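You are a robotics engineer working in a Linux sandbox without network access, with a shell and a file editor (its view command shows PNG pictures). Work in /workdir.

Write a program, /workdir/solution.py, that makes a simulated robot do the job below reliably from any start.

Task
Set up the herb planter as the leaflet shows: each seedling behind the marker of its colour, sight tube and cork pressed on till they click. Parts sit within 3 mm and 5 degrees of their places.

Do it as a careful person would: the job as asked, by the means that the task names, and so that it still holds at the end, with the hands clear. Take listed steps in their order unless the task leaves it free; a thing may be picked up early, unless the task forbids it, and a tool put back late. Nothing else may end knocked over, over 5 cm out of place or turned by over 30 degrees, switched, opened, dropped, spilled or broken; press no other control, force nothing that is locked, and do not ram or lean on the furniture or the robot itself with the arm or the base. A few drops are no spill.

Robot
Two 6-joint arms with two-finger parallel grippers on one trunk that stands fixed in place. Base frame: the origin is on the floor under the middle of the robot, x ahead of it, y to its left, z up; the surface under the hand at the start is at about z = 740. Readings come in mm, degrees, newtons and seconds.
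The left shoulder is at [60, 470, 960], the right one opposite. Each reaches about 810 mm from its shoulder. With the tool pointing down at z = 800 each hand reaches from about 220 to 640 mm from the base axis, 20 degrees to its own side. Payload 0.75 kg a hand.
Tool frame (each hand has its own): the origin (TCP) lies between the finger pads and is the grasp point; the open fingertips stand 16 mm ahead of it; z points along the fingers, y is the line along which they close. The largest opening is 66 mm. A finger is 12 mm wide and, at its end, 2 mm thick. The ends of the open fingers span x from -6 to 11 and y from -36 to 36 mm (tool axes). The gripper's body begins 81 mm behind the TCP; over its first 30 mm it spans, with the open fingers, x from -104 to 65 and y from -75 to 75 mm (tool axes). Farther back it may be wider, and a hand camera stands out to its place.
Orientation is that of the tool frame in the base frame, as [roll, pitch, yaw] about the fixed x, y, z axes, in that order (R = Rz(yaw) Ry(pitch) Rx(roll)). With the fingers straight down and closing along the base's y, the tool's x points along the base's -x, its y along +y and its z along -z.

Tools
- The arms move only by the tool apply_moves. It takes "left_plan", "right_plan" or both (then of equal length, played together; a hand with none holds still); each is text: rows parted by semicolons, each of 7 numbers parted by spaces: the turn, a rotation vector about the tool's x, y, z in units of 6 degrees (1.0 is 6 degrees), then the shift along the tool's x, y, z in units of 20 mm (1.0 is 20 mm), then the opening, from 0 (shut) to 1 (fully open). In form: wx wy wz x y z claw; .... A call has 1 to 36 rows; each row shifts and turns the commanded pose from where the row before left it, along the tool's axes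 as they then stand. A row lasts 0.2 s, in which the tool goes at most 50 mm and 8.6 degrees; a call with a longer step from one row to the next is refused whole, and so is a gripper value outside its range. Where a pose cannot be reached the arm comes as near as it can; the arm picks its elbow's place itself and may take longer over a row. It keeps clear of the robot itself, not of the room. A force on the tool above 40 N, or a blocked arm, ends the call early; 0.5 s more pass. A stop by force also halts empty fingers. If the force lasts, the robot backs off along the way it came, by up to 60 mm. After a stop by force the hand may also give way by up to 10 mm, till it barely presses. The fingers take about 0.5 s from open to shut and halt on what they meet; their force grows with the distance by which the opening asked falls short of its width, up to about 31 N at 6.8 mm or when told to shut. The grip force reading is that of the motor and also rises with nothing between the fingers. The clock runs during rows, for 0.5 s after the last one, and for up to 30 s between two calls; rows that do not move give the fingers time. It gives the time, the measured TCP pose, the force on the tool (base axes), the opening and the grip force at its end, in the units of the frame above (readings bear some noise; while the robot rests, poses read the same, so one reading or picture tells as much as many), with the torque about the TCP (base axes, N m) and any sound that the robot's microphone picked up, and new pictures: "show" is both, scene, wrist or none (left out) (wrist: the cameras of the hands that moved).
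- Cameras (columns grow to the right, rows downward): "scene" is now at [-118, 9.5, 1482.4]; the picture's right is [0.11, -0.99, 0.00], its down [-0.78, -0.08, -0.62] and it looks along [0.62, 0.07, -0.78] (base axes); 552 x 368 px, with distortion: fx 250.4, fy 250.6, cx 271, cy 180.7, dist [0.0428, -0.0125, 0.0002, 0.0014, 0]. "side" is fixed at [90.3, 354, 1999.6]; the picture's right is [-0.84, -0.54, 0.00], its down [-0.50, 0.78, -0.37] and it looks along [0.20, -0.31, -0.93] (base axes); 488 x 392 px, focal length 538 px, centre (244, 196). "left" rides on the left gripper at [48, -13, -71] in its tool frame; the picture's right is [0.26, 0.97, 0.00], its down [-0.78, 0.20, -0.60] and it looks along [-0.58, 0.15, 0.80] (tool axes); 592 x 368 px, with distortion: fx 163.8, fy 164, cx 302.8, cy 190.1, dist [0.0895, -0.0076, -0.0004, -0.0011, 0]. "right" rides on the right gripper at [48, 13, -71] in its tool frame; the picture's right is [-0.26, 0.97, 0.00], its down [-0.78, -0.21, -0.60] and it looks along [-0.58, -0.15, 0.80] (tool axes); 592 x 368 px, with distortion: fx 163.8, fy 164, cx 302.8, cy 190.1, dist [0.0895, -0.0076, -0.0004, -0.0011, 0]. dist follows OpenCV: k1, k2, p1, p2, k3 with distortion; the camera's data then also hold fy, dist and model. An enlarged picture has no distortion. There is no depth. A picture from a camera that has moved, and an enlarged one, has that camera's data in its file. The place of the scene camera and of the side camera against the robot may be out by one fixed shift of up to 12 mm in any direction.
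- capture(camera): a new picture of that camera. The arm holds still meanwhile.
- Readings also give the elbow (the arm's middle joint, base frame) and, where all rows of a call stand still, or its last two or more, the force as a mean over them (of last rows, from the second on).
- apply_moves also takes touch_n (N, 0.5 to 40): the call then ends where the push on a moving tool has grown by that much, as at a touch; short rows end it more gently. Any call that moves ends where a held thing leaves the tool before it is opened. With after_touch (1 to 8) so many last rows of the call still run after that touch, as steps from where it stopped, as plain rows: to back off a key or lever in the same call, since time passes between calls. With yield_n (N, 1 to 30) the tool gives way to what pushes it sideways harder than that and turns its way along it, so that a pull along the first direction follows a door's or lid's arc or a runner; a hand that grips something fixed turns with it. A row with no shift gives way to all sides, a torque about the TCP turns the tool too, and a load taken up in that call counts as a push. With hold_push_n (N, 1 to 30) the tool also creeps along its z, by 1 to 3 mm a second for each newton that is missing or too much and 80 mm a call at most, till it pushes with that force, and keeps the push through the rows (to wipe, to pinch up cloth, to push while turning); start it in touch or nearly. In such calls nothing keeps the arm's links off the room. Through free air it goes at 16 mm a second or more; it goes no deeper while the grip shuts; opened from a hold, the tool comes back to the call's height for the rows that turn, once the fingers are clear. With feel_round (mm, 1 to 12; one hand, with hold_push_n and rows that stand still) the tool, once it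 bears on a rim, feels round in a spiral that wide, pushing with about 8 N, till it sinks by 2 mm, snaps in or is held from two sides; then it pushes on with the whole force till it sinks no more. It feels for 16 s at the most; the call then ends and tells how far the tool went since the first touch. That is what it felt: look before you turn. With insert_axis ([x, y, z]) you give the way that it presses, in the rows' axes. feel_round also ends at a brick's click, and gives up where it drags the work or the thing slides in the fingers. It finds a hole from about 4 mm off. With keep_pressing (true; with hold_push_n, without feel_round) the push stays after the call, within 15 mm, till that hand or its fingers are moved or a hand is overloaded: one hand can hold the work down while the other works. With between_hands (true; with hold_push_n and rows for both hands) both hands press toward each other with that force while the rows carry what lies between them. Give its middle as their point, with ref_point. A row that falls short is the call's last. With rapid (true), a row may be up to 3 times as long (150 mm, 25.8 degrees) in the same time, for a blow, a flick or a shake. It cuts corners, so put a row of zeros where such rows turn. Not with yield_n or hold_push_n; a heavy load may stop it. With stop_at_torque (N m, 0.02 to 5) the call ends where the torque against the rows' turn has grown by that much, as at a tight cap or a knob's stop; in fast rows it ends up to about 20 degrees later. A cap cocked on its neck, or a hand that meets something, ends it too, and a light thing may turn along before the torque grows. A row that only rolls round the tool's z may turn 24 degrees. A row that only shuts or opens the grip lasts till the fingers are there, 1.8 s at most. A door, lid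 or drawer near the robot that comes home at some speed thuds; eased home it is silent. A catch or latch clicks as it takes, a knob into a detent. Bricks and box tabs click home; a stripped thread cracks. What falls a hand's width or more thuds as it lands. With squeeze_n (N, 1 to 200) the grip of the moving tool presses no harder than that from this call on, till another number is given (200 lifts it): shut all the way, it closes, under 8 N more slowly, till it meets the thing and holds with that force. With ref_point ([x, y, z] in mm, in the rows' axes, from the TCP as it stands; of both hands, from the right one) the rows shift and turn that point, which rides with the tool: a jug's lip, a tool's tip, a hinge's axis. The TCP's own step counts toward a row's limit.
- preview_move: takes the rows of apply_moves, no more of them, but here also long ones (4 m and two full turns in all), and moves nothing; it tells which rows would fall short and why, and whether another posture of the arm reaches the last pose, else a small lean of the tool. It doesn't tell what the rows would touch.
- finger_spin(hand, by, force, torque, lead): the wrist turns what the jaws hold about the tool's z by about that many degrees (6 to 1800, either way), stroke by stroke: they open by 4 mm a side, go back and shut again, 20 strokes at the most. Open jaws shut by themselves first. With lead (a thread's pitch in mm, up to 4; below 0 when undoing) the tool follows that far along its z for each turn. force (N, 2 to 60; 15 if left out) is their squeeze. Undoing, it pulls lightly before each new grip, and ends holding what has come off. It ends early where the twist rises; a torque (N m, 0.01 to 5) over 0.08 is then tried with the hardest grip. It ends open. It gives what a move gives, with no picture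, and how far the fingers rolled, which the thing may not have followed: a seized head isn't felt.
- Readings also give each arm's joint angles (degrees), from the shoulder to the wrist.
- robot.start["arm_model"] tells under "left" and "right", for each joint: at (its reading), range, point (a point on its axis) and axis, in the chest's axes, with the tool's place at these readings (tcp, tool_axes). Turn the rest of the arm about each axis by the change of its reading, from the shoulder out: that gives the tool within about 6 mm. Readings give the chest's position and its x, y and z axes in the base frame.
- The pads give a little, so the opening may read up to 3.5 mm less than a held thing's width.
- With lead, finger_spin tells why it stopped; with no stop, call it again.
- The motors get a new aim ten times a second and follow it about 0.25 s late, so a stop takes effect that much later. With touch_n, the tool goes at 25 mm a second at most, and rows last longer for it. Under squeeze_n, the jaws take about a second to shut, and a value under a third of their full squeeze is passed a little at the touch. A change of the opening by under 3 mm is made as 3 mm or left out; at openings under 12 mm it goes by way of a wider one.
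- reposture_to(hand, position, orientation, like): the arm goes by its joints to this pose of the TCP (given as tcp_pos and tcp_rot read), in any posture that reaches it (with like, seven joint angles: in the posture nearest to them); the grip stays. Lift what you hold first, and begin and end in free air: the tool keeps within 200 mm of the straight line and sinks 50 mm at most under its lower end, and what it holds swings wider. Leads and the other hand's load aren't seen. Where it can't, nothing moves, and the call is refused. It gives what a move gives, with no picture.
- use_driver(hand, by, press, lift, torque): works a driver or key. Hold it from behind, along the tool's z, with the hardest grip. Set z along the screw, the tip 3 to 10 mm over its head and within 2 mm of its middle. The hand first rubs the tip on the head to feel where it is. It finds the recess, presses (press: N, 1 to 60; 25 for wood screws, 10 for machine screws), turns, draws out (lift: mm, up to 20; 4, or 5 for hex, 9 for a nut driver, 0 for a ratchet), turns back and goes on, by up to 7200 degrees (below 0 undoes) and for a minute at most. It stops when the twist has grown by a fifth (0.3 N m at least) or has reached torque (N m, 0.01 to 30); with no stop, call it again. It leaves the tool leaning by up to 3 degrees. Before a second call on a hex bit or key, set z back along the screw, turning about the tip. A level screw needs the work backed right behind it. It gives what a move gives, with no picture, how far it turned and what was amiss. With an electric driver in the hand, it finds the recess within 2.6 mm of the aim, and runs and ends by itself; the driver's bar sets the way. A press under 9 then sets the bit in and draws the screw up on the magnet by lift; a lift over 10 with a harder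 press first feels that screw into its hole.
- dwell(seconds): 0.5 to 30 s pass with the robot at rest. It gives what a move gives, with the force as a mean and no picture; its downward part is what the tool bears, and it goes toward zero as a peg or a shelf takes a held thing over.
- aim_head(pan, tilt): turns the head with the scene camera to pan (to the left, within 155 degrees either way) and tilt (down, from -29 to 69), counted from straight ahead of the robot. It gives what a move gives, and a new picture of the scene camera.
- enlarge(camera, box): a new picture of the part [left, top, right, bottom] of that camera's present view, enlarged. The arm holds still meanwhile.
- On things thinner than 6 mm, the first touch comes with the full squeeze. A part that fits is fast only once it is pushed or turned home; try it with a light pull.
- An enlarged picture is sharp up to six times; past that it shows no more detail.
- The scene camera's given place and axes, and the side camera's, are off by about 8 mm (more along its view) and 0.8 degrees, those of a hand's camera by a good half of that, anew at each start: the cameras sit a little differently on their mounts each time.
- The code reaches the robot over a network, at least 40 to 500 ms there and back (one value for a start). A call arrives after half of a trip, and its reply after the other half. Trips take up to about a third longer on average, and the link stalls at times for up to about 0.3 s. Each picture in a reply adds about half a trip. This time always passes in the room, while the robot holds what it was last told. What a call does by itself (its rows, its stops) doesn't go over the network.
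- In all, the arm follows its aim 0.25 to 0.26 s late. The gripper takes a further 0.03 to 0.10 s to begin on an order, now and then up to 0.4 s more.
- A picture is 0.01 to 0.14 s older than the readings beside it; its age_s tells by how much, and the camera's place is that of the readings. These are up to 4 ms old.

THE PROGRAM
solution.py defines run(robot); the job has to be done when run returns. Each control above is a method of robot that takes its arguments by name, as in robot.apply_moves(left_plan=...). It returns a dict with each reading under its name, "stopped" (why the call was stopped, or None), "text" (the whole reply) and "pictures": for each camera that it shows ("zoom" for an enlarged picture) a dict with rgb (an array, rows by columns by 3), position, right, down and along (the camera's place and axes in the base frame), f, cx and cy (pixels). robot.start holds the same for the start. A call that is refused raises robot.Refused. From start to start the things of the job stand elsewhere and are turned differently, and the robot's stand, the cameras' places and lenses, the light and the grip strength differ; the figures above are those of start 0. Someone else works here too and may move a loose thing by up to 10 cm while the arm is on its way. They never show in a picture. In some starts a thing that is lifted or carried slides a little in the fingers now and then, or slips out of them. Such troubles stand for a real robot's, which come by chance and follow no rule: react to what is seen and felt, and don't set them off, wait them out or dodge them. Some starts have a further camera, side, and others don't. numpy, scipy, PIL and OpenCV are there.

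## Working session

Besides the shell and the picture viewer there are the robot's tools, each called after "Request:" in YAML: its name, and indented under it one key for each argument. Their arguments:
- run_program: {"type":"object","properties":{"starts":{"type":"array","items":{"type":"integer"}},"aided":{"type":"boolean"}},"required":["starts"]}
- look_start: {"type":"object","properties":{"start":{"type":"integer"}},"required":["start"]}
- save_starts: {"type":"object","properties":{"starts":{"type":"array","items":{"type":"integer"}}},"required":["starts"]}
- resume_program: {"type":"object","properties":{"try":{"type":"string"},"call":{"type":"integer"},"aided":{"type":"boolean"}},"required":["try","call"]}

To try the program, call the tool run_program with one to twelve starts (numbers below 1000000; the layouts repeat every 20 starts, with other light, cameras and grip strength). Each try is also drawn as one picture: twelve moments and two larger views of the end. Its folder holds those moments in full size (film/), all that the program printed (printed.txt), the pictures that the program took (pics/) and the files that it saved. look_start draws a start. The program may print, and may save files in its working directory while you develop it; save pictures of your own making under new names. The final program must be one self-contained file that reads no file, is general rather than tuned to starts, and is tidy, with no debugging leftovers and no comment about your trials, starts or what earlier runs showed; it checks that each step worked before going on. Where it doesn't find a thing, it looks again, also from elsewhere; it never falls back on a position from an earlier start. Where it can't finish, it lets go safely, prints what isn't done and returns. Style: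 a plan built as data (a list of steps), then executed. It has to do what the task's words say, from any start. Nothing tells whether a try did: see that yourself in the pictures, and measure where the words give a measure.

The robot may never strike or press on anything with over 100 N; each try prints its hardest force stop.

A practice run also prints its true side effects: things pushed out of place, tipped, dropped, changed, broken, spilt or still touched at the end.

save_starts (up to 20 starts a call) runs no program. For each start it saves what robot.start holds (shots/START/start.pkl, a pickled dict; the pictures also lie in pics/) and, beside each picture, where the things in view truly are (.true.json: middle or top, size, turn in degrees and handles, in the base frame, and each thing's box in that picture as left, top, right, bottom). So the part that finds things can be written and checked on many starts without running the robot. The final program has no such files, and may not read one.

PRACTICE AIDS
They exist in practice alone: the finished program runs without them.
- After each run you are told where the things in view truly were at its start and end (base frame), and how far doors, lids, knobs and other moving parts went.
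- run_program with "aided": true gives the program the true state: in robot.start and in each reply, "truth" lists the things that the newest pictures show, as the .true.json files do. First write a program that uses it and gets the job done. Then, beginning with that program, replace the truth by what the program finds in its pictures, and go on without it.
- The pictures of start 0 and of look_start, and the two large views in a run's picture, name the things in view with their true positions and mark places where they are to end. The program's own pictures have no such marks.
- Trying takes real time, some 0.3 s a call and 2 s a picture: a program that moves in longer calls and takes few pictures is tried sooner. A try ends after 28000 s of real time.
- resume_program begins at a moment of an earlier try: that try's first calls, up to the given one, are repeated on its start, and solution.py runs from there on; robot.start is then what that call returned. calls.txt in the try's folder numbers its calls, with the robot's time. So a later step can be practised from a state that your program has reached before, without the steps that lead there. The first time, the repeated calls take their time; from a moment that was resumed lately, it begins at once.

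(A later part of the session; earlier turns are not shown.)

```bash
cd /workdir && cat src/30_vision.py
```

```text
# ---------------------------------------------------------------------------------- vision

# Shares of a thing's edges that a picture has to show.
FAINT, SHOWN, FOUND, SURE = 0.45, 0.6, 0.66, 0.8


class View:
    """One picture with its lens. mount is the camera's pose in the frame that bears it.

    drift is how that frame has moved since the first of the pictures that are fitted together.
    """

    def __init__(self, picture, mount=None):
        self.rgb = np.asarray(picture['rgb'])[:, :, :3].astype(np.float32)
        self.size = np.array(self.rgb.shape[1::-1])
        self.focal = np.array([picture['f'], picture.get('fy') or picture['f']], float)
        self.centre = np.array([picture['cx'], picture['cy']], float) - 0.5
        self.dist = np.zeros(5) if picture.get('dist') is None else np.array(picture['dist'], float)
        left, _, right = np.linalg.svd(np.c_[picture['right'], picture['down'], picture['along']])
        self.given = pose(picture['position'], left @ right)
        self.mount, self.drift = np.eye(4) if mount is None else mount, np.eye(4)

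    def project(self, points):
        points = carry(inverse(self.mount), points)
        depth = np.maximum(points[..., 2], 1e-3)
        x, y = points[..., 0] / depth, points[..., 1] / depth
        k1, k2, p1, p2, k3 = self.dist
        rr = np.minimum(x * x + y * y, 5.0)
        gain = 1 + rr * (k1 + rr * (k2 + rr * k3))
        bent = np.stack([x * gain + 2 * p1 * x * y + p2 * (rr + 2 * x * x),
                         y * gain + p1 * (rr + 2 * y * y) + 2 * p2 * x * y], axis=-1)
        return bent * self.focal + self.centre

    def slopes(self, points):
        """How the pixels of points move with the points: an array of 2 x 3 matrices."""
        pixels = self.project(points)
        return np.stack([(self.project(points + 0.01 * way) - pixels) / 0.01
                         for way in np.eye(3)], axis=-1)

    def shows(self, points, margin=4.0):
        pixels = self.project(points)
        return ((pixels > margin) & (pixels < self.size - 1 - margin)).all(axis=-1) \
            & (unit(points - self.mount[:3, 3]) @ self.mount[:3, 2] > 0.4)

    def sample(self, pixels, image=None):
        """The picture's values at an array of pixels (rows by columns by 2)."""
        pixels, image = pixels.astype(np.float32), self.rgb if image is None else image
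        return np.hstack([cv2.remap(image, part, None, cv2.INTER_LINEAR,
                                    borderMode=cv2.BORDER_REPLICATE)
                          for part in np.array_split(pixels, pixels.shape[1] // 30000 + 1, 1)])


class Body:
    """A shape in a fit. Its pose is in the world, or in the bearer's frame if it rides along.

    slack holds how far the pose may be off (3 shifts, 3 turns about the pivot); a body without
    it is fixed. A body moves along with each of its bases. One that is not used only hides others.
    """

    def __init__(self, shape, frame, slack=None, rides=False, used=True, pivot=(0, 0, 0)):
        self.shape, self.pose, self.pivot = shape, frame, pose(pivot)
        self.start = frame @ self.pivot
        self.slack = None if slack is None else np.array(slack, float)
        self.rides, self.used, self.bases = rides, used, []
        self.seen, self.support = 0, 0.0

    def shows(self, share=FAINT):
        """Whether the last fit found that share of the body's edges, as far as they are in view."""
        return self.seen <= 12 or self.support > share

    def before(self, bearer):
        return self.pose if self.rides else inverse(bearer) @ self.pose

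    def way_back(self):
        return step_between(self.pose @ self.pivot, self.start)


def trace(bodies, bearer, eye, rays, ground):
    """The distance, stuff and normal of what each ray meets first, in the bearer's frame."""
    depth, stuff = np.full(len(rays), np.inf), np.full(len(rays), STUFF[ground])
    normal = np.zeros((len(rays), 3))
    for body in bodies:
        frame = body.before(bearer)
        t, kind, facing = body.shape.trace(carry(inverse(frame), eye), rays @ frame[:3, :3])
        first = t < depth
        depth[first], stuff[first] = t[first], kind[first]
        normal[first] = facing[first] @ frame[:3, :3].T
    return depth, stuff, normal * -np.sign((normal * rays).sum(axis=1, keepdims=True))


def likeness(got, sides, leeway):
    """How well the tints on the two sides of edges agree with the stuffs expected there."""
    wanted = tint(TONES[sides])[:, :, None]
    sheen = tint(TONES[STUFF['board']]) - wanted
    share = (((got - wanted) * sheen).sum(axis=-1, keepdims=True)
             / ((sheen ** 2).sum(axis=-1, keepdims=True) + 1e-3)).clip(-0.5, 0.75)
    wanted = wanted + GLOSS[sides][:, :, None, None] * share * sheen
    change = wanted[1] - wanted[0]
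    error = np.linalg.norm(got[1] - got[0] - change, axis=-1)
    return np.exp(-0.5 * (error / (0.13 + 0.4 * np.linalg.norm(change, axis=-1))) ** 2
                  - 0.5 * ((got - wanted) ** 2).sum(axis=(0, 3)) / leeway ** 2)


class Probes:
    """The visible edge points of the bodies in one view, and the colour steps found across them."""

    SPACING = 3.0
    CHOICES = 4

    def __init__(self, view, bearer, bodies, ground='table'):
        self.view, eye, bearer = view, view.mount[:3, 3], bearer @ view.drift
        rows = [np.zeros((0, 11))]
        for index, body in enumerate(bodies):
            frame = body.before(bearer)
            curves = body.shape.edges(carry(inverse(frame), eye)) if body.used else []
            if not curves:
                continue
            local, tangent = (np.vstack(part) for part in zip(*curves))
            number = np.repeat(np.arange(len(curves)), [len(curve[0]) for curve in curves])
            points = carry(frame, local)
            steps = np.linalg.norm(np.diff(view.project(points), axis=0, prepend=0), axis=1)
            run = np.cumsum(steps.clip(0, self.SPACING)) // self.SPACING
            keep = view.shows(points) & (np.diff(run, prepend=-1) > 0)
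            rows.append(np.c_[local, points, tangent @ frame[:3, :3].T,
                              0 * number + index, number][keep])
        rows = np.vstack(rows)
        points, tangent = rows[:, 3:6], rows[:, 6:9]
        length = np.linalg.norm(points - eye, axis=1)
        across = unit(np.cross(points - eye, tangent))
        slopes = view.slopes(points)
        normal = unit(np.einsum('nij,nj->ni', slopes, tangent))[:, ::-1] * (1, -1)
        gain = np.einsum('ni,nij,nj->n', normal, slopes, across)
        normal *= np.sign(gain)[:, None]
        pixel_wide = across / np.maximum(np.abs(gain), 1e-3)[:, None]
        offsets = (0, -1.3, 1.3, -4, 4)
        rays = unit(np.vstack([points - eye + k * pixel_wide for k in offsets]))
        depth, stuff, facing = (part.reshape(len(offsets), len(rows), *part.shape[1:])
                                for part in trace(bodies, bearer, eye, rays, ground))
        front = depth < length - 1.5
        keep = ~front[0] | (~(front[1] & front[2]) & (np.abs(depth[0] - length) < 6))
        keep &= (stuff != STUFF['unknown']).all(axis=0)
        keep &= (stuff[1] != stuff[2]) | ((facing[1] * facing[2]).sum(axis=1) < 0.8) \
            | (np.abs(np.minimum(depth[1], 1e4) - np.minimum(depth[2], 1e4)) > 12)
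        self.local, self.sides = rows[keep, :3], stuff[1:3, keep]
        self.body, self.edge = rows[keep, 9].astype(int), (rows[keep, 9:] @ (1000, 1)).astype(int)
        self.say = np.bincount(self.edge)[self.edge].clip(3) ** -0.5
        self.normal, self.pixel = normal[keep], view.project(points[keep])
        self.gain = np.abs(gain[keep])
        self.found, self.merit = np.zeros((2, len(self.pixel), self.CHOICES))

    def search(self, reach):
        """Finds the colour steps within reach pixels, and rates them by the colours expected."""
        if not len(self.pixel):
            return
        run = np.arange(-reach - 3.5, reach + 3.6, 0.5)
        line = self.pixel[:, None] + run[:, None] * self.normal[:, None]
        along = self.normal[:, None, ::-1] * (1, -1)
        rgb = sum(self.view.sample(line + k * along) for k in (-1.2, 0, 1.2)) / 3
        rgb = cv2.GaussianBlur(rgb, (7, 1), 1.0)
        tone = tones(rgb)
        merit = likeness(tint(np.stack([tone[:, 1:-9], tone[:, 9:-1]])), self.sides, 0.4)
        strength = np.linalg.norm(tone[:, 6:-4] - tone[:, 4:-6], axis=-1)
        merit *= strength ** 2 / (strength ** 2 + 0.09 ** 2)
        rise = np.linalg.norm(rgb[:, 6:-4] - rgb[:, 4:-6], axis=-1)
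        low, peak, high = rise[:, :-2], rise[:, 1:-1], rise[:, 2:]
        merit = merit[:, 1:-1] * ((peak >= low) & (peak > high))
        place = run[6:-6] + 0.25 * (high - low) / np.maximum(2 * peak - low - high, 1e-6)
        best = np.argsort(-merit, axis=1)[:, :self.CHOICES]
        self.merit = np.take_along_axis(merit, best, axis=1)
        self.found = np.where(self.merit > 0, np.take_along_axis(place, best, axis=1), 0.0)

    def match(self, moved, blur, some=slice(None)):
        """Each probe's way to its likeliest step and its trust, were the model moved so far."""
        miss = self.found[some] - moved[..., None]
        weight = self.merit[some] * np.exp(-0.5 * (miss / blur) ** 2)
        total = weight.sum(axis=-1)
        return (weight * miss).sum(axis=-1) / (total + 1e-9), total / (total + 0.15)

    def weights(self, trust, scale):
        """The probes' weights. Those on one edge share its errors, so they count as few."""
        shared = np.bincount(self.edge, trust)[self.edge] / 2.5
        return trust / (0.2 * scale + shared * ((0.15 * self.gain) ** 2 + (0.15 * scale) ** 2))

    def slopes(self, bearer, bodies, loose):
        """How the probes move across their edges with each unknown, and how far they have moved."""
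        rows, bearer = np.zeros((len(self.pixel), 6 + 6 * len(loose))), bearer @ self.view.drift
        outer, points = np.zeros((2, len(self.pixel), 3))
        for index in np.unique(self.body):
            mine = self.body == index
            outer[mine] = carry(bodies[index].pose, self.local[mine])
            points[mine] = carry(bodies[index].before(bearer), self.local[mine])
        moved = ((self.view.project(points) - self.pixel) * self.normal).sum(axis=1)
        pulls = np.einsum('ni,nij->nj', self.normal, self.view.slopes(points))
        for index in np.unique(self.body):
            body, mine = bodies[index], self.body == index
            pull = pulls[mine] if body.rides else pulls[mine] @ bearer[:3, :3].T

            def about(frame):
                return np.c_[pull, np.radians(np.cross(outer[mine] - frame[:3, 3], pull))]

            if not body.rides:
                rows[mine, :6] = -about(bearer)
            for number, mover in enumerate(loose, 1):
                if mover is body or mover in body.bases:
                    rows[mine, 6 * number:6 * number + 6] = about(mover.pose @ mover.pivot)
        return rows, moved

    def best_guess(self, rows, moved, slack, reach):
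        """The step of six unknowns, among random ones in their slack, that most edges favour."""
        some = np.flatnonzero(rows.any(axis=1))
        some = some[::len(some) // 300 + 1]
        random, best = np.random.default_rng(0), np.zeros(6)
        for width in (1.2, 0.5, 0.25) if len(some) else ():
            steps = best + np.vstack([np.zeros(6), random.normal(size=(700, 6))]) * slack * width
            blur = max(1.2, reach * width / 7)
            trust = self.match(moved[some] + steps @ rows[some].T, blur, some)[1]
            cost = ((steps / np.maximum(slack, 1e-3)) ** 2).sum(axis=1)
            best = steps[np.argmax(np.average(trust, 1, self.say[some]) - 0.003 * cost)]
        return best


class Fit:
    """Fits the pose of a camera's bearer, and of the bodies that have slack, to pictures."""

    def __init__(self, bearer, slack, bodies):
        self.start, self.bearer, self.bodies = bearer, bearer, bodies
        self.loose = [body for body in bodies if body.slack is not None]
        self.slacks = np.array([slack] + [body.slack for body in self.loose], float).clip(1e-3)
        self.doubt, self.support = np.diag(self.slacks[0] ** 2), 0.0

    def way_back(self):
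        """The steps that lead each pose back to where it started."""
        return np.array([step_between(self.bearer, self.start)]
                        + [body.way_back() for body in self.loose])

    def nudge(self, steps):
        self.bearer = nudged(self.bearer, steps[0])
        for mover, step in zip(self.loose, steps[1:]):
            change = nudged(mover.pose @ mover.pivot, step) @ inverse(mover.pose @ mover.pivot)
            mover.pose = change @ mover.pose
            for body in self.bodies:
                if mover in body.bases:
                    body.pose, body.start = change @ body.pose, change @ body.start

    def run(self, views, reaches):
        """Runs a round for each of the reaches, which are search ranges in the first view's pixels.

        A first reach of 7 or more begins with a wide search. Each body is told the share of its
        edges that the views show.
        """
        scales = [min(view.focal[0] / views[0].focal[0], 3.0) for view in views]
        for number, reach in enumerate(reaches):
            probes = [Probes(view, self.bearer, self.bodies) for view in views]
            for probe, scale in zip(probes, scales):
                probe.search(np.ceil(reach * scale))
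            if number == 0 and reach >= 7:
                self._leap(probes[0], reach)
            for blur in np.geomspace(min(reach / 2.5, 3.0), max(reach / 12, 0.7), 4):
                self._improve(probes, scales, blur)
        return self

    def _leap(self, probe, reach):
        for index in np.flatnonzero(self.slacks.max(axis=1) > 1):
            rows, moved = probe.slopes(self.bearer, self.bodies, self.loose)
            steps = np.zeros(self.slacks.shape)
            steps[index] = probe.best_guess(rows[:, 6 * index:6 * index + 6], moved,
                                            self.slacks[index], reach)
            self.nudge(steps)

    def _improve(self, probes, scales, blur):
        matrix = np.diag(self.slacks.ravel() ** -2)
        vector, tally = matrix @ self.way_back().ravel(), np.zeros((len(self.bodies), 3))
        for probe, scale in zip(probes, scales):
            rows, moved = probe.slopes(self.bearer, self.bodies, self.loose)
            miss, trust = probe.match(moved, blur * np.sqrt(scale))
            weight = probe.weights(trust, scale)
            matrix += rows.T @ (rows * weight[:, None])
            vector += rows.T @ (miss * weight)
            np.add.at(tally, probe.body, np.c_[trust >= 0, probe.say, probe.say * (trust > 0.45)])
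        self.nudge(np.linalg.solve(matrix, vector).reshape(-1, 6))
        self.doubt = np.linalg.inv(matrix)[:6, :6]
        for body, (seen, total, found) in zip(self.bodies, tally):
            body.seen, body.support = int(seen), found / max(total, 1e-3)
        _, total, found = tally[[not body.rides for body in self.bodies]].sum(axis=0)
        self.support = found / max(total, 5)


def scan(view, camera, shape, attitudes, places, step, each=40):
    """Poses of a shape, best first, whose outline shows the right colours in the view.

    Each of the attitudes (poses about the origin) is tried at each of the places, step mm apart,
    and gives that many poses.
    """
    if not len(places):
        return []
    middle, found = places.mean(axis=0), []
    wide = 0.8 * step * view.focal[0] / norm(middle - (camera @ view.mount)[:3, 3])
    tints = tint(tones(cv2.GaussianBlur(view.rgb, (0, 0), 0.4 * wide)))
    for attitude in attitudes:
        probes = Probes(view, camera, [Body(shape, pose(middle) @ attitude)], 'board')
        outline = np.flatnonzero(probes.sides[0] != probes.sides[1])
        spots, score = places, [0.0]
        for count, kept in ((9, len(places) // 30 + 40), (60, each)) if len(outline) else ():
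            some = outline[np.linspace(0, len(outline) - 1, count).astype(int)]
            pixels = view.project(carry(inverse(camera @ view.drift),
                                        carry(attitude, probes.local[some])[:, None] + spots))
            got = np.stack([view.sample(pixels + k * probes.normal[some, None], tints)
                            for k in (-wide, wide)])
            contrast = ((got[1] - got[0]) ** 2).sum(axis=-1)
            score = (likeness(got, probes.sides[:, some], 0.25)
                     * contrast / (contrast + 0.05 ** 2)).mean(axis=0)
            order = np.argsort(-score)[:kept]
            spots, score = spots[order], score[order]
        found += [(value, pose(spot) @ attitude) for value, spot in zip(score, spots)]
    return sorted(found, key=lambda entry: -entry[0])


@dataclass
class Patch:
    """A patch of colour: a view that shows nothing else, and points just before what it hides."""
    view: View
    points: np.ndarray
    size: int

    @property
    def middle(self):
        return np.median(self.points, axis=0)


def patches(view, camera, bodies, colour):
    """The largest patches of a colour that the bodies do not explain, in an enlarged view."""
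    eye, seen = view.mount[:3, 3], tint(tones(view.rgb[::2, ::2]))
    pixels = np.dstack(np.meshgrid(*(np.arange(0, size, 2) for size in view.size)))
    rays = np.insert((pixels - view.centre) / view.focal, 2, 1, axis=2) @ view.mount[:3, :3].T
    rays = unit(rays).reshape(-1, 3)
    depth, behind, _ = trace(bodies, camera, eye, rays, 'table')
    eye, rays = carry(camera, eye), rays @ camera[:3, :3].T
    points = eye + rays * (np.minimum(depth, (TABLE - eye[2]) / rays[:, 2]) - 10)[:, None]
    usual, modelled = tint(TONES[behind]).reshape(seen.shape), behind != STUFF['unknown']
    seen -= np.median((seen - usual).reshape(-1, 3)[modelled], axis=0)
    odds = np.linalg.norm(seen - usual, axis=2) \
        - np.linalg.norm(seen - tint(TONES[STUFF[colour]]), axis=2)
    mask = ((odds > 0.1) & modelled.reshape(odds.shape)).astype(np.uint8)
    labels = cv2.connectedComponents(cv2.morphologyEx(mask, cv2.MORPH_OPEN, np.ones((3, 3))))[1]
    for label in 1 + np.argsort(-np.bincount(labels.ravel())[1:])[:12]:
        blank, patch = copy(view), labels == label
        blank.rgb = cv2.resize(np.float32(np.where(patch[..., None], COLOURS[colour],
                                                   COLOURS['board'])), view.size.tolist())
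        yield Patch(blank, points[patch.ravel()][::patch.sum() // 150 + 1], patch.sum())


# The straight edges of a finger's outline, with y counted from its tip's inner face.
FINGER_EDGES = [((-4.0, 0.4, 12.7), (-23.9, 5.9, -43.4), 24),
                ((7.3, 3.8, 13.8), (12.6, 14.2, -11.0), 14),
                ((-0.9, 0.1, 16.0), (5.0, 0.1, 16.0), 5)]


def finger_points(points, gap):
    """Points of one finger, as they lie on each of the two at this opening."""
    return [(np.asarray(points, float) + (0, gap / 2, 0)) * (1, sign, 1) for sign in (1, -1)]


def find_mount(given, shots):
    """The hand camera's pose in the tool frame, from the dark outline of the fingers.

    Each shot is a view and the fingers' opening in it. Also returns how sharp the outline is.
    """
    line = np.vstack([np.linspace(a, b, count) for a, b, count in FINGER_EDGES])
    ahead = np.vstack([np.tile(np.subtract(b, a), (count, 1)) for a, b, count in FINGER_EDGES])
    brights = [cv2.GaussianBlur(view.rgb.max(axis=2), (0, 0), 0.8) for view, _ in shots]

    def outline(step, offset=0.0):
        pixels = []
        for view, gap in shots:
            view.mount = nudged(given, step)
            pixels.append(view.project(np.vstack(finger_points(line + offset, gap))))
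        return np.array(pixels)

    def across(pixels, run):
        return np.array([view.sample(points[:, None] + run[:, None] * normal[:, None], bright)
                         for (view, _), bright, points, normal
                         in zip(shots, brights, pixels, normals)])

    step = np.zeros(6)
    normals = unit(outline(step, 0.01 * ahead) - outline(step))[..., ::-1] * (1, -1)
    normals *= np.sign(((outline(step) - outline(step, (6, 3, -5) - line)) * normals).sum(
        axis=-1, keepdims=True))
    shifts, score = np.mgrid[-16:16.1:1.0, -12:12.1:1.0, -18:18.1:1.5].reshape(3, -1).T, 0
    for (view, gap), bright, normal in zip(shots, brights, normals):
        pixels = view.project(np.vstack(finger_points(line, gap)) - shifts[:, None])
        outside, inside = (tones(view.sample(pixels + k * normal, bright)) for k in (3, -3))
        score = score + (outside - inside).clip(-0.3, 0.5).mean(axis=1)
    step[:3] = shifts[score.argmax()]
    prior = 1 / np.array([7, 7, 7, 0.35, 0.35, 0.35]) ** 2
    for reach in (6, 4, 3, 3, 3):
        pixels, run = outline(step), np.arange(-reach, reach + 0.01, 0.25)
        level = across(pixels, run).reshape(-1, len(run))
        rise = (level[:, 4:] - level[:, :-4]) * np.exp(-0.5 * (run[2:-2] / reach) ** 2)
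        miss = run[2:-2][rise.argmax(axis=1)]
        weight = (rise.max(axis=1) / 15).clip(0, 1) / (1 + (miss * 5 / reach) ** 2)
        rows = np.array([((outline(step + 0.01 * way) - pixels) * normals).sum(axis=-1).ravel()
                         for way in np.eye(6)]).T / 0.01
        step = step + np.linalg.solve(
            rows.T @ (rows * weight[:, None]) / len(shots) + np.diag(prior),
            rows.T @ (miss * weight) / len(shots) - prior * step)
    return nudged(given, step), np.percentile(weight.reshape(-1, len(line)).mean(axis=0), 25)


def finger_masks(gap):
    """Rough solids round the fingers, which hide what lies behind them."""
    blade = [(x, y, 16.5) for x in (-3.3, 7.4) for y in (-0.2, 3.2)] \
        + [(x, y, -50) for x in (-27, 19) for y in (6.0, 30)]
    bulge = [(x, y, z) for x, z in ((8, -34), (28, -48), (28, -58), (-28, -80), (15, -80))
             for y in (5.5, 35 - 0.4 * abs(x))]
    shape = Shape()
    for points in finger_points(blade, gap) + finger_points(bulge, gap):
        shape.hull('unknown', points)
    return Body(shape, np.eye(4), rides=True, used=False)
```

```bash
cd /workdir && cat src/45_bench.py
```

```text
# ---------------------------------------------------------------------------------- the map

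FIXED = (0, 0, 0, 0, 0, 0)
RESTING = (0.4, 0.4, 0, 0, 0, 0.2)
STANDING = (1, 1, 0, 0, 0, 0.5)
SWIVELLING = (1, 1, 0, 0, 0, 5)
ASKEW = (4, 4, 8, 8, 8, 8)
HEAD_SLACK = (14, 14, 14, 0.8, 0.8, 0.8)
TWIST = 2.6


class Part:
    """A thing on the bench. step is the step that put it in its place, if any did."""

    def __init__(self, name):
        self.name, self.kind, self.pose, self.last = name, KINDS[name], None, None
        self.step, self.clicked = None, False

    def body(self, slack=None, used=True):
        return Body(self.kind.shape, self.pose, slack, used=used)

    def lose(self, frame):
        """Takes the part off the map, and notes the pose that it had last."""
        self.pose, self.last, self.step, self.clicked = None, frame, None, False


def lattice(frame, half, step):
    """Points step apart on a level rectangle about the frame's origin."""
    xs, ys = (np.arange(-size, size + 0.1, pitch) for size, pitch in np.broadcast(half, step))
    return carry(frame, [(x, y, 0) for x in xs for y in ys])


def yaws(middle, reach, step):
    return [upright((0, 0, 0), middle + yaw) for yaw in np.arange(-reach, reach + 0.1, step)]


def distinct(found, count):
    """The first few of a scan's poses that lie well apart."""
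    frames = []
    for _, frame in found:
        if len(frames) < count and all(norm(frame[:3, 3] - other[:3, 3]) > 12 for other in frames):
            frames.append(frame)
    return frames


def likeliest(trials, needed):
    """The pose of the best trial, if it has the support needed."""
    return max([(needed, None), *trials], key=FIRST)[1]


def enlarged(robot, camera, view, bearer, points):
    """An enlarged view of the same camera that just shows the points."""
    pixels = view.project(carry(inverse(bearer), points))
    low, high = pixels.min(axis=0), pixels.max(axis=0)
    half = view.size / 2 * np.clip(((high - low) / view.size).max(), 1 / 6, 0.9)
    middle = ((low + high) / 2).clip(half, view.size - half)
    box = [int(value) for value in (*(middle - half), *(middle + half))]
    zoom = View(robot.enlarge(camera=camera, box=box)['pictures']['zoom'], view.mount)
    zoom.drift = view.mount @ inverse(view.given) @ zoom.given @ inverse(view.mount)
    return zoom


def box_corners(low, high):
    return np.array([(x, y, z) for x in (low[0], high[0]) for y in (low[1], high[1])
                     for z in (low[2], high[2])], float)


def herb_colour(view, camera, body, others):
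    """The herb colour that is most like what the view shows of a seedling's cup or a marker."""
    colours = [colour for colour, _ in HERBS.values()]
    points = np.random.default_rng(0).uniform(body.shape.low, body.shape.high, (200, 3))
    points, eye = carry(body.before(camera), points), view.mount[:3, 3]
    depth, stuff, _ = trace([body], camera, eye, unit(points - eye), 'table')
    shown = np.isin(stuff, [STUFF[colour] for colour in colours]) \
        & (depth < trace(others, camera, eye, unit(points - eye), 'table')[0])
    if not shown.any():
        return None
    seen = np.median(tint(tones(view.sample(view.project(points[None, shown]))))[0], axis=0)
    return min(colours, key=lambda colour: norm(seen - tint(TONES[STUFF[colour]])))


class Bench:
    """Where the parts are, as the head camera sees them. The trough sets the map's frame."""

    def __init__(self, robot):
        self.robot, self.fix = robot, np.eye(4)
        names = ['trough', 'board'] + [step.kind for step in PLAN]
        self.parts = [Part(name) for name in sorted(names, key=list(KINDS).index)]
        self.trough, self.board = self.parts[:2]

    def known(self, *besides):
        return [part for part in self.parts if part.pose is not None and part not in besides]

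    def placed(self, name):
        """The part that the step of this name has put in place."""
        bases = {'trough': self.trough, 'board': self.board}
        return {**bases, **{part.step.name: part for part in self.known() if part.step}}.get(name)

    def seat(self, step):
        return self.placed(step.base).pose @ pose(step.at)

    def berths(self, part):
        """The steps, not yet done, whose place would take the part."""
        return [step for step in PLAN if step.kind.split()[-1] == part.name.split()[-1]
                and self.placed(step.base) and not self.placed(step.name)]

    def stack(self, part):
        """The part and those that it rests on, from the lowest up."""
        return (self.stack(self.placed(part.step.base)) if part.step else []) + [part]

    def load(self, part):
        """The parts that rest on this one."""
        return [other for other in self.known(part) if part in self.stack(other)]

    def shift(self, part, frame):
        """Gives a part a new pose. What rests on it goes along."""
        for other in self.load(part):
            other.pose = frame @ inverse(part.pose) @ other.pose
        part.pose = frame

    def bodies(self, slacks=None):
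        """A body for each known part, linked as they are stacked. slacks override the usual."""
        usual = {part: RESTING if part.step else STANDING for part in self.known(self.board)}
        bodies = {part: part.body({**usual, **(slacks or {})}.get(part)) for part in self.known()}
        for part, body in bodies.items():
            body.bases = [bodies[base] for base in self.stack(part)[:-1]]
        return bodies

    def ground(self, points, part):
        """The points where they are free for the part, at the height of what it would rest on."""
        points = np.c_[points[:, :2], np.full(len(points), self.board.pose[2, 3] - BOARD[2])]
        others = self.known(part, *self.load(part))
        for other in others:
            if other.kind.floor:
                over = np.abs(carry(inverse(other.pose), points)[:, :2]) < other.kind.floor[:2]
                level = other.pose[2, 3] + other.kind.floor[2]
                points[:, 2] = np.maximum(points[:, 2], level * over.all(axis=1))
        for other in others:
            foot = carry(inverse(other.pose), points + 4 * UP)
            points = points[other.kind.shape.clearance(foot) > 3]
        return points

    def fit_trough(self, view, frame, share):
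        """Fits the trough and then the head camera, set nearer to it by that share at first."""
        trough = Body(self.trough.kind.shape, frame, (6, 6, 0, 0, 0, 3))
        camera = pose(share * (frame - view.given)[:3, 3]) @ view.given
        Fit(camera, FIXED, [trough]).run([view], (12, 5))
        camera = Fit(camera, HEAD_SLACK, [trough]).run([view], (5, 3, 2)).bearer
        return trough.support - abs(share), trough.pose, camera

    def find_kit(self):
        """Turns the head till it sees the trough, and finds the board under that."""
        area = lattice(pose((520, 0, TABLE + BOARD[2])), (260, 400), 8)
        for pan, tilt in ((0, 52), (0, 42), (25, 48), (-25, 48)):
            view = View(self.robot.aim_head(pan=pan, tilt=tilt)['pictures']['scene'])
            score, frame = scan(view, view.given, self.trough.kind.shape, yaws(0, 45, 5), area,
                                8)[0]
            if score < 0.4:
                continue
            view = enlarged(self.robot, 'scene', view, view.given,
                            carry(frame, box_corners((-300, -300, 0), (120, 300, 0))))
            support, frame, camera = max((self.fit_trough(view, frame, share)
                                          for share in (0, -0.02, 0.02)), key=FIRST)
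            if support > FOUND:
                self.trough.pose, self.fix = frame, camera @ inverse(view.given)
                self.board.pose = self.search(self.board, view, camera)
            if self.board.pose is not None:
                return
        raise Trouble('the planter kit is not in sight')

    def guesses(self, part, view, camera, area, pitch):
        """Likely poses of a part at this pitch: in a socket or a seat, or loose in the area."""
        shape, yaw = part.kind.shape, yaw_of(self.trough.pose)
        if part is self.trough or part is self.board:
            places = lattice(self.trough.pose, (150, 150), 6)
            return distinct(scan(view, camera, shape, yaws(yaw, 24, 3), places, 6), 5)
        if pitch % 180:
            step, turns = 4, range(0, 360, 12)
        else:
            step, turns = (3, [0]) if part.kind.round else (5, yaw + np.arange(-60, 60.1, 2.5))
        found = distinct(scan(view, camera, shape, [shape.pitched(pitch, yaw) for yaw in turns],
                              self.ground(lattice(*area, step), part), step), 4)
        return found if pitch else found + [self.seat(berth) for berth in self.berths(part)] \
            + [self.board.pose @ pose((*socket, 0)) for socket in part.kind.sockets]

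    def trial(self, part, views, camera, masks, frame, slack, reaches):
        """How well the views show the part and its load, fitted from frame, and at what pose."""
        load = self.load(part)
        others = [*masks, *(other.body(used=False) for other in self.known(part, *load))]
        body = Body(part.kind.shape, frame, slack, pivot=part.kind.shape.middle)
        riders = [Body(other.kind.shape, frame @ inverse(part.pose) @ other.pose) for other in load]
        for rider in riders:
            rider.bases = [body]
        fit = Fit(camera, FIXED, others + riders + [body]).run(views, reaches)
        right = part.name.split()[0] not in HERBS \
            or herb_colour(views[0], camera, body, others) == part.kind.colour
        return fit.support * (right and body.seen > 12), body.pose

    def at_rest(self, part, views, camera, masks, area, pitches):
        """Trials of the part where it seems to stand or lie in the area, at one of the pitches."""
        return [self.trial(part, views, camera, masks, frame, np.multiply(STANDING, 3), (5, 3, 2))
                for pitch in pitches for frame in self.guesses(part, views[0], camera, area, pitch)]

    def exposure(self, part, frame, view, camera):
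        """The share of the part, at frame, that no other part hides in the view."""
        eye = (camera @ view.drift @ view.mount)[:3, 3]
        rays = carry(frame, part.kind.shape.cloud()) - eye
        others = [other.body() for other in self.known(part)]
        depth = trace(others, np.eye(4), eye, unit(rays), 'table')[0]
        return np.mean(depth > np.linalg.norm(rays, axis=1) - 1)

    def askew(self, part, views, camera, masks, patch):
        """Trials of the part, turned any way, where the first view shows a patch of its colour."""
        shape, found, eye = part.kind.shape, [], (camera @ views[0].mount)[:3, 3]
        attitudes = [pose(-axes @ shape.middle, axes)
                     for axes in Rotation.random(300 if part.kind.round else 800, 0).as_matrix()]
        spins = yaws(0, 180 * bool(part.kind.falls), 5 if part.kind.round else 180)
        for _, frame in scan(patch.view, camera, shape, attitudes, patch.points, 4, 1)[:12]:
            shifts = np.arange(-16, 41, 2)[:, None] * unit(eye - carry(frame, shape.middle))
            frame = scan(views[-1], camera, shape, [pose(axes=frame[:3, :3])],
                         frame[:3, 3] + shifts, 4, 1)[0][1]
            support, frame = self.trial(part, views, camera, masks, frame, ASKEW, (20, 10, 5, 3))
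            way = -UP if fallen(frame) else (1, 0, 0)
            spin = max(spins, key=lambda spin: (frame @ spin)[:3, 0] @ way)
            if min(self.exposure(part, frame, view, camera) for view in views) > 1 / 3:
                found.append((support - 0.08, frame @ spin))
        return found

    def propped(self, part, view, camera):
        """Trials of a long part where it lies on the trough's rim or leans on its front."""
        shape, trough, found = part.kind.shape, self.trough.pose, []
        for middle, pitches, bonus in part.kind.props:
            attitudes = [shape.pitched(pitch, yaw_of(trough) + yaw)
                         for pitch, yaw in product(pitches, np.arange(-20, 21, 2.5))]
            places = lattice(trough @ pose(middle), (45, 60), 5)
            for frame in distinct(scan(view, camera, shape, attitudes, places, 5), 3):
                support, frame = self.trial(part, [view], camera, (), frame, ASKEW, (12, 7, 4, 2))
                found.append((support + bonus, frame))
        return found

    def strays(self, part, view, camera, masks):
        """The patches of the part's colour that the map does not explain, the likeliest first."""
        def weight(patch):
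            beyond = np.abs(carry(inverse(self.board.pose), patch.middle)[:2]) - BOARD[:2]
            return patch.size * np.exp(-max(*beyond, 0) / 20)

        return sorted(patches(view, camera, [*masks, *self.bodies().values()], part.kind.colour),
                      key=weight, reverse=True)

    def clues(self, part, view, camera, masks, area):
        """Points of the area at which a hand's view hints at the part."""
        frame = likeliest(self.at_rest(part, [view], camera, masks, area, (0, *part.kind.falls)),
                          FOUND)
        spots = [patch.middle for patch in self.strays(part, view, camera, masks)[:2]]
        return spots if frame is None else [carry(frame, part.kind.shape.middle), *spots]

    def examine(self, part, views, camera, masks, area):
        """The pose in which close views from two sides show the part in the area, if they do."""
        found = self.at_rest(part, views, camera, masks, area, (0, *part.kind.falls))
        for patch in self.strays(part, views[0], camera, masks)[:1]:
            found += self.askew(part, views, camera, masks, patch)
        return likeliest(found, SHOWN)

    def search(self, part, view, camera, pitches=(0,)):
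        """The pose at which the head camera shows the part at one of the pitches, if it does."""
        found = self.at_rest(part, [view], camera, (), (self.board.pose, BOARD[:2] + 60), pitches)
        if part.kind.props:
            found += self.propped(part, view, camera)
        return likeliest(found, SURE if part.kind.holds else SHOWN)

    def refit(self, views, slack):
        """Refines the camera's and the loose parts' poses. Returns the parts that do not show.

        A marker that is twisted in its pocket counts as loose again.
        """
        markers = [part for part in self.known() if part.step and not part.kind.stands]
        bodies = self.bodies(dict.fromkeys(markers, SWIVELLING))
        fit = Fit(self.fix @ views[0].given, slack, list(bodies.values())).run(views, (5, 3, 2))
        self.fix = fit.bearer @ inverse(views[0].given)
        gone = [part for part, body in bodies.items()
                if not body.shows(FOUND if part.kind.holds and not part.step else FAINT)]
        for part in markers:
            twist = yaw_of(inverse(bodies[self.trough].pose) @ bodies[part].pose)
            if abs((twist + 90) % 180 - 90) > TWIST and part not in gone:
                part.step = None
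        for part in self.known(*gone):
            if not part.step:
                self.shift(part, bodies[part].pose)
        return gone

    def survey(self, held=()):
        """Checks each part's place and searches for those that are not where they were.

        Where a part seems to have fallen over, that place is noted for a closer look.
        """
        first = self.board.pose is None
        if first:
            self.find_kit()
        view = View(self.robot.capture(camera='scene')['pictures']['scene'])
        corner = (*(BOARD[:2] + 50), 0)
        views = [enlarged(self.robot, 'scene', view, self.fix @ view.given, carry(frame, corners))
                 for frame, corners in (
                     (self.board.pose, box_corners(np.negative(corner), corner)),
                     (self.trough.pose, box_corners((-55, -160, 0), (40, 160, 110))))]
        slack = HEAD_SLACK if first else (1, 1, 1, 0.1, 0.1, 0.1)
        gone = self.refit(views, slack)
        if any(self.trough in self.stack(part) for part in gone):
            frame = self.search(self.trough, views[0], self.fix @ view.given)
            self.shift(self.trough, self.trough.pose if frame is None else frame)
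            gone = self.refit(views, slack)
        for part in self.parts[2:]:
            if not part.step and (part in gone or part in self.known() and tumbled(part.pose)):
                part.lose(part.pose)
        for part in self.parts[2:]:
            if (part.pose is None or part in gone) and part not in held:
                frame = self.search(part, views[0], self.fix @ view.given)
                if frame is not None and not self.load(part):
                    part.pose, part.step = frame, None
                elif part.pose is None and part.kind.falls:
                    frame = self.search(part, views[0], self.fix @ view.given, part.kind.falls)
                    part.last = part.last if frame is None else frame
        self.refit(views, slack)
```

```bash
cd /workdir && cat src/50_hand.py
```

```text
# ---------------------------------------------------------------------------------- hands

class Gauge:
    """Learns, as a Kalman filter, where the tool truly is for given joint readings.

    The unknowns are an offset of each joint, one of the tool and one of the whole arm.
    """

    def __init__(self, chain):
        self.chain = chain
        self.joints, self.tool, self.base = np.zeros(6), np.eye(4), pose(chain.shoulder)
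        self.doubt = np.diag(np.array([3] * 6 + [3, 3, 3, 2, 2, 2, 20, 20, 12, 1, 1, 1.0]) ** 2)

    def _stand(self):
        return self.base @ pose(-self.chain.shoulder)

    def pose(self, angles):
        return self._stand() @ self.chain.links(angles + self.joints)[0] @ self.tool

    def posture(self, goal):
        return self.chain.posture(inverse(self._stand()) @ goal @ inverse(self.tool)) - self.joints

    def solve(self, goal, angles):
        angles, miss = self.chain.solve(inverse(self._stand()) @ goal @ inverse(self.tool),
                                        angles + self.joints)
        return angles - self.joints, miss

    def arm(self, goal):
        """The line from the shoulder to the wrist with the tool at goal."""
        return carry(goal @ inverse(self.tool), self.chain.wrist) - self.base[:3, 3]

    def _slopes(self, angles):
        tool, slopes = self.chain.slopes(angles + self.joints)
        whole = np.eye(6)
        whole[:3, 3:] = np.radians(np.cross(np.eye(3), tool[:3, 3] - self.chain.shoulder)).T
        return np.hstack([slopes, np.kron(np.eye(2), tool[:3, :3]), whole])

    def spread(self, angles):
        slopes = self._slopes(angles)
        return np.sqrt(np.diag(slopes @ self.doubt @ slopes.T))

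    def loosen(self, shift, spin):
        self.doubt[6:12, 6:12] += np.diag([shift ** 2] * 3 + [spin ** 2] * 3)

    def learn(self, angles, seen, doubt):
        slopes, miss = self._slopes(angles), step_between(self.pose(angles), seen)
        gain = self.doubt @ slopes.T @ np.linalg.inv(slopes @ self.doubt @ slopes.T + doubt)
        step = gain @ miss
        likeliest = nudged(self.pose(angles), slopes @ step)
        self.joints, self.base = self.joints + step[:6], nudged(self.base, step[12:])
        self.tool = self.tool @ inverse(self.pose(angles)) @ likeliest
        self.doubt = self.doubt - gain @ slopes @ self.doubt


class Hand:
    """One arm with its gripper. It is steered by its joints, whose friction is made up for.

    A joint rests at its aim less its sag, give or take its play; strain tells to which side.
    """

    PLAY = np.array([0.14, 0.85, 0.38, 0.1, 0.1, 0.17])
    STIFFNESS = np.radians([43, 265, 227, 10, 45, 10]) * 1000
    SHOULDER = np.eye(6)[1]
    TREMOR = 0.27
    WIDEST = 66.0
    LONGEST = 594.0

    def __init__(self, robot, side):
        self.robot, self.side = robot, side
        self.chain = Chain(robot.start, side)
        self.gauge = Gauge(self.chain)
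        self.read(robot.start)
        self.aim, self.opening = self.angles, self.WIDEST
        self.sag, self.sag_doubt = np.zeros(6), 1.0
        self.friction, self.strain = self.PLAY, np.zeros(6)
        self.given_mount = inverse(self.read_pose) @ View(robot.start['pictures'][side]).given
        self.mount = self.given_mount
        self.home = pose((300, 400 * np.sign(self.chain.shoulder[1]), 1020), tool_axes(0, 0))
        self.part, self.hold, self.held_gap = None, None, 0.0
        self.parked, self.calibrated, self.heard = False, False, ''

    def read(self, reply):
        def value(name):
            return reply[f'{self.side}_{name}']

        self.read_pose = pose(value('tcp_pos'), Rotation.from_euler(
            'xyz', value('tcp_rot'), degrees=True).as_matrix())
        self.angles = self.chain.solve(self.read_pose, np.array(value('joint angles'))[JOINTS])[0]
        self.gap = value('finger_gap')

    def picture(self):
        """A view from the hand's camera. The arm creeps, so its joints are read from that too."""
        view = View(self.robot.capture(camera=self.side)['pictures'][self.side], self.mount)
        self.read_pose = view.given @ inverse(self.given_mount)
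        self.angles = self.chain.solve(self.read_pose, self.angles)[0]
        return view

    @property
    def pose(self):
        return self.gauge.pose(self.angles)

    @property
    def holds(self):
        return self.part is not None and self.gap > max(self.held_gap - 4, 1.5)

    @staticmethod
    def shaken(angles):
        """How far each joint is shaken free of its friction: the wrist and a straight elbow are."""
        return np.array([0, 0, np.clip((80 - angles[2]) / 35, 0, 1), 1, 1, 1])

    def play(self, angles):
        return self.friction * (1 - self.shaken(angles))

    @property
    def mean_angles(self):
        """Where the joints come to rest on average, at the present aim."""
        return self.angles + self.shaken(self.angles) * (self.aim - self.sag - self.angles)

    def command(self, aims, rest=1, **options):
        """Sends the arm through these joint angles, a row each."""
        sent, steps = self.chain.links(self.aim)[0], []
        for angles in aims:
            step = inverse(sent) @ self.chain.links(angles)[0]
            spin, shift = turn_of(step[:3, :3]), step[:3, 3]
            share = 1 / max(1, norm(spin) / 8.4, norm(shift) / 49)
            spin, shift = (share * spin).round(2), (share * shift).round(1)
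            sent = sent @ pose(shift, turn(spin))
            steps.append((*spin / 6, *shift / 20))
        rows = '; '.join(' '.join(f'{value:.5f}' for value in (*step, self.opening / self.WIDEST))
                         for step in steps + [np.zeros(6)] * rest)
        before = self.read_pose
        reply = self.robot.apply_moves(**{f'{self.side}_plan': rows, 'show': 'none'}, **options)
        self.read(reply)
        way = norm(step_between(before, self.read_pose) * (1, 1, 1, 3, 3, 3))
        self.gauge.loosen(0.15 + 0.004 * way, 0.05 + 0.001 * way)
        self.sag_doubt += 0.001 + (0.0015 * way) ** 2
        self.aim = self.angles + self.sag if reply['stopped'] else \
            self.chain.solve(sent, [self.aim, *aims][-1])[0]
        self.heard, self.parked = self.heard + reply['text'], False
        if self.part is not None and not self.holds:
            raise Trouble(f'the {self.part.name} has slipped out of the {self.side} hand')
        if reply['stopped']:
            raise Trouble(reply['stopped'])

    def learn_lag(self, start):
        """Learns the joints' sag and friction from their lag, after a free move from start."""
        lag, play, shaken = self.aim - self.angles, self.play(self.angles), self.shaken(self.angles)
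        error = lag - self.strain * play - self.sag
        gain = self.sag_doubt / (self.sag_doubt + self.TREMOR ** 2)
        sliding = (np.abs(self.angles - start) > 0.15) | (error * self.strain > 0)
        rate = 0.35 * (1 - shaken) * sliding * (np.abs(self.strain) >= 1)
        self.friction = np.clip(self.friction + rate * (1 - gain) * error * self.strain,
                                0.6 * self.PLAY, 1.6 * self.PLAY)
        self.sag = np.clip(self.sag + (shaken * gain + rate * (1 + gain)) * error,
                           lag - 1.3 * play - shaken, lag + 1.3 * play + shaken)
        self.sag_doubt *= 1 - gain

    def follow(self, path, free=True):
        """Moves through a list of joint angles. free tells that it touches nothing at the end."""
        start, aims = self.angles, []
        strain = ((self.aim - start - self.sag) / self.friction).clip(-1.3, 1.3)
        for before, after in zip([start, *path], path):
            strain = np.clip(strain + (after - before) / 0.06, np.minimum(strain, -1),
                             np.maximum(strain, 1))
            if not aims:
                aims.append(before + self.sag + 0.8 * strain * self.play(before))
            aims.append(after + self.sag + strain * self.play(after))
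        for first in range(0, len(aims), 34):
            self.command(aims[first:first + 34])
        self.strain = strain.clip(-1, 1)
        if free:
            self.learn_lag(start)

    def joints_at(self, goal, near):
        angles, miss = self.gauge.solve(goal, near)
        if miss > 1:
            raise Trouble(f'the {self.side} hand cannot reach that far')
        return angles

    def line(self, angles, goal, pace):
        """The joint angles along the straight way from angles to goal, at most pace mm apart."""
        start, path = self.gauge.pose(angles), [angles]
        step = step_between(start, goal)
        for share in np.linspace(0, 1, int(max(norm(step[:3]) / pace, norm(step[3:]) / 5)) + 2)[1:]:
            path.append(self.joints_at(nudged(start, share * step), path[-1]))
        return path[1:]

    def swing(self, angles, goal, pace, bow):
        """The joint angles on a way to goal: each turns evenly, but for a bow toward the robot."""
        end = self.joints_at(goal, self.gauge.posture(goal))
        shares = np.linspace(0, 1, 9)
        frames = [self.gauge.pose(angles + share * (end - angles)) for share in shares]
        steps = np.array([step_between(a, b) for a, b in zip(frames, frames[1:])])
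        count = 8 * max(np.linalg.norm(steps[:, :3], axis=1).max() / pace,
                        np.linalg.norm(steps[:, 3:], axis=1).max() / 6)
        path = []
        for share in np.linspace(0, 1, int(count) + 2)[1:]:
            even = angles + share * (end - angles)
            aside = pose((-bow * np.sin(np.pi * share), 0, 0))
            path.append(self.gauge.solve(aside @ self.gauge.pose(even), even)[0])
        return path

    def move(self, goal, pace=10, free=True):
        self.follow(self.line(self.angles, goal, pace), free)

    def slopes(self, angles, point):
        """How a point that rides with the tool shifts and turns for a degree of each joint."""
        tool, slopes = self.chain.slopes(angles + self.gauge.joints)
        slopes[:3] += np.radians(np.cross(slopes[3:].T, tool[:3, :3] @ point)).T
        return slopes

    def dipped(self, angles, point, height):
        """The angles, with the shoulder alone turned till the riding point is at that height."""
        for _ in range(2):
            rise = height - carry(self.gauge.pose(angles), point)[2]
            angles = angles + np.eye(6)[1] * rise / self.slopes(angles, point)[2, 1]
        return angles

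    def hover(self, goal, point, height):
        """The pose that much over goal from which the shoulder alone leads down to it."""
        angles = self.joints_at(goal, self.gauge.posture(goal))
        return self.gauge.pose(self.dipped(angles, point, carry(goal, point)[2] + height))

    def line_up(self, goal, point):
        """Trims the wrist so that the shoulder alone will lower the riding point to its goal."""
        level, weight = carry(goal, point)[2], 1 / np.array([0.2, 0.2, 0.1, 1, 1, 0.2])
        wrist, trims = np.array([0, 0, 0, 1, 1, 1]), 0
        for _ in range(8):
            start, angles = self.angles, self.dipped(self.mean_angles, point, level)
            miss = step_between(self.gauge.pose(angles) @ pose(point), goal @ pose(point))
            slopes = self.slopes(angles, point) * (wrist + self.SHOULDER)
            change = np.linalg.lstsq(slopes * weight[:, None], miss * weight, 1e-6)[0]
            leans = norm((miss - slopes @ change)[3:5]) > 1.2
            if leans or carry(self.pose, point)[2] < level + 1.5:
                self.move(self.hover(goal, point, 7))
            elif trims > 0 and max(norm(miss[:2]), 2 * abs(miss[5])) < 0.3:
                return
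            else:
                eased = self.strain * (1 - self.SHOULDER)
                self.command([self.aim + change * wrist - eased * self.play(start)])
                self.strain, trims = self.strain - eased, trims + 1
                self.learn_lag(start)

    def sink(self, point, height, depth=0.0):
        """Lowers the riding point by the shoulder, bit by bit, to that depth under height.

        Tells whether it got there. It may meet something at height, and then stops pressing.
        """
        def above():
            return carry(self.pose, point)[2] - height

        angles, aim = self.mean_angles, self.aim.copy()
        target, slack = min(above(), 2 - depth / 4), 8
        for _ in range(10):
            start, target = self.angles, target - min(2.5, above() + depth + 0.5)
            aim[1] = self.dipped(angles, point, height + target)[1] + self.sag[1] + self.friction[1]
            self.ease(aim, self.SHOULDER)
            slack = min(above() - target, 8 if above() > 2 else slack)
            if above() < 0.8 - depth:
                self.learn_lag(start)
                return True
            if above() - target > slack + 4.5:
                break
        return False

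    def push(self, goal, point, force):
        """Bears down with the riding point at its goal, by that force as the joints' give tells."""
        angles = self.joints_at(goal, self.angles)
        give = np.degrees(self.slopes(angles, point)[2]) * -force / self.STIFFNESS
        strain = np.tanh(give / 0.3)
        self.ease(angles + self.sag + give + strain * self.play(angles), strain, 2)

    def relax(self):
        """Takes the strain off the joints, so that the hand stays put when it lets go."""
        self.ease(self.angles + self.sag, np.zeros(6))

    def ease(self, aim, strain, rest=1):
        self.strain = strain
        self.command([self.aim + share * (aim - self.aim) for share in (0.4, 0.7, 1)], rest)

    def set_fingers(self, opening, **options):
        self.opening, self.sag_doubt = min(opening, self.WIDEST), self.sag_doubt + 0.1
        self.command([], 3, **options)
```

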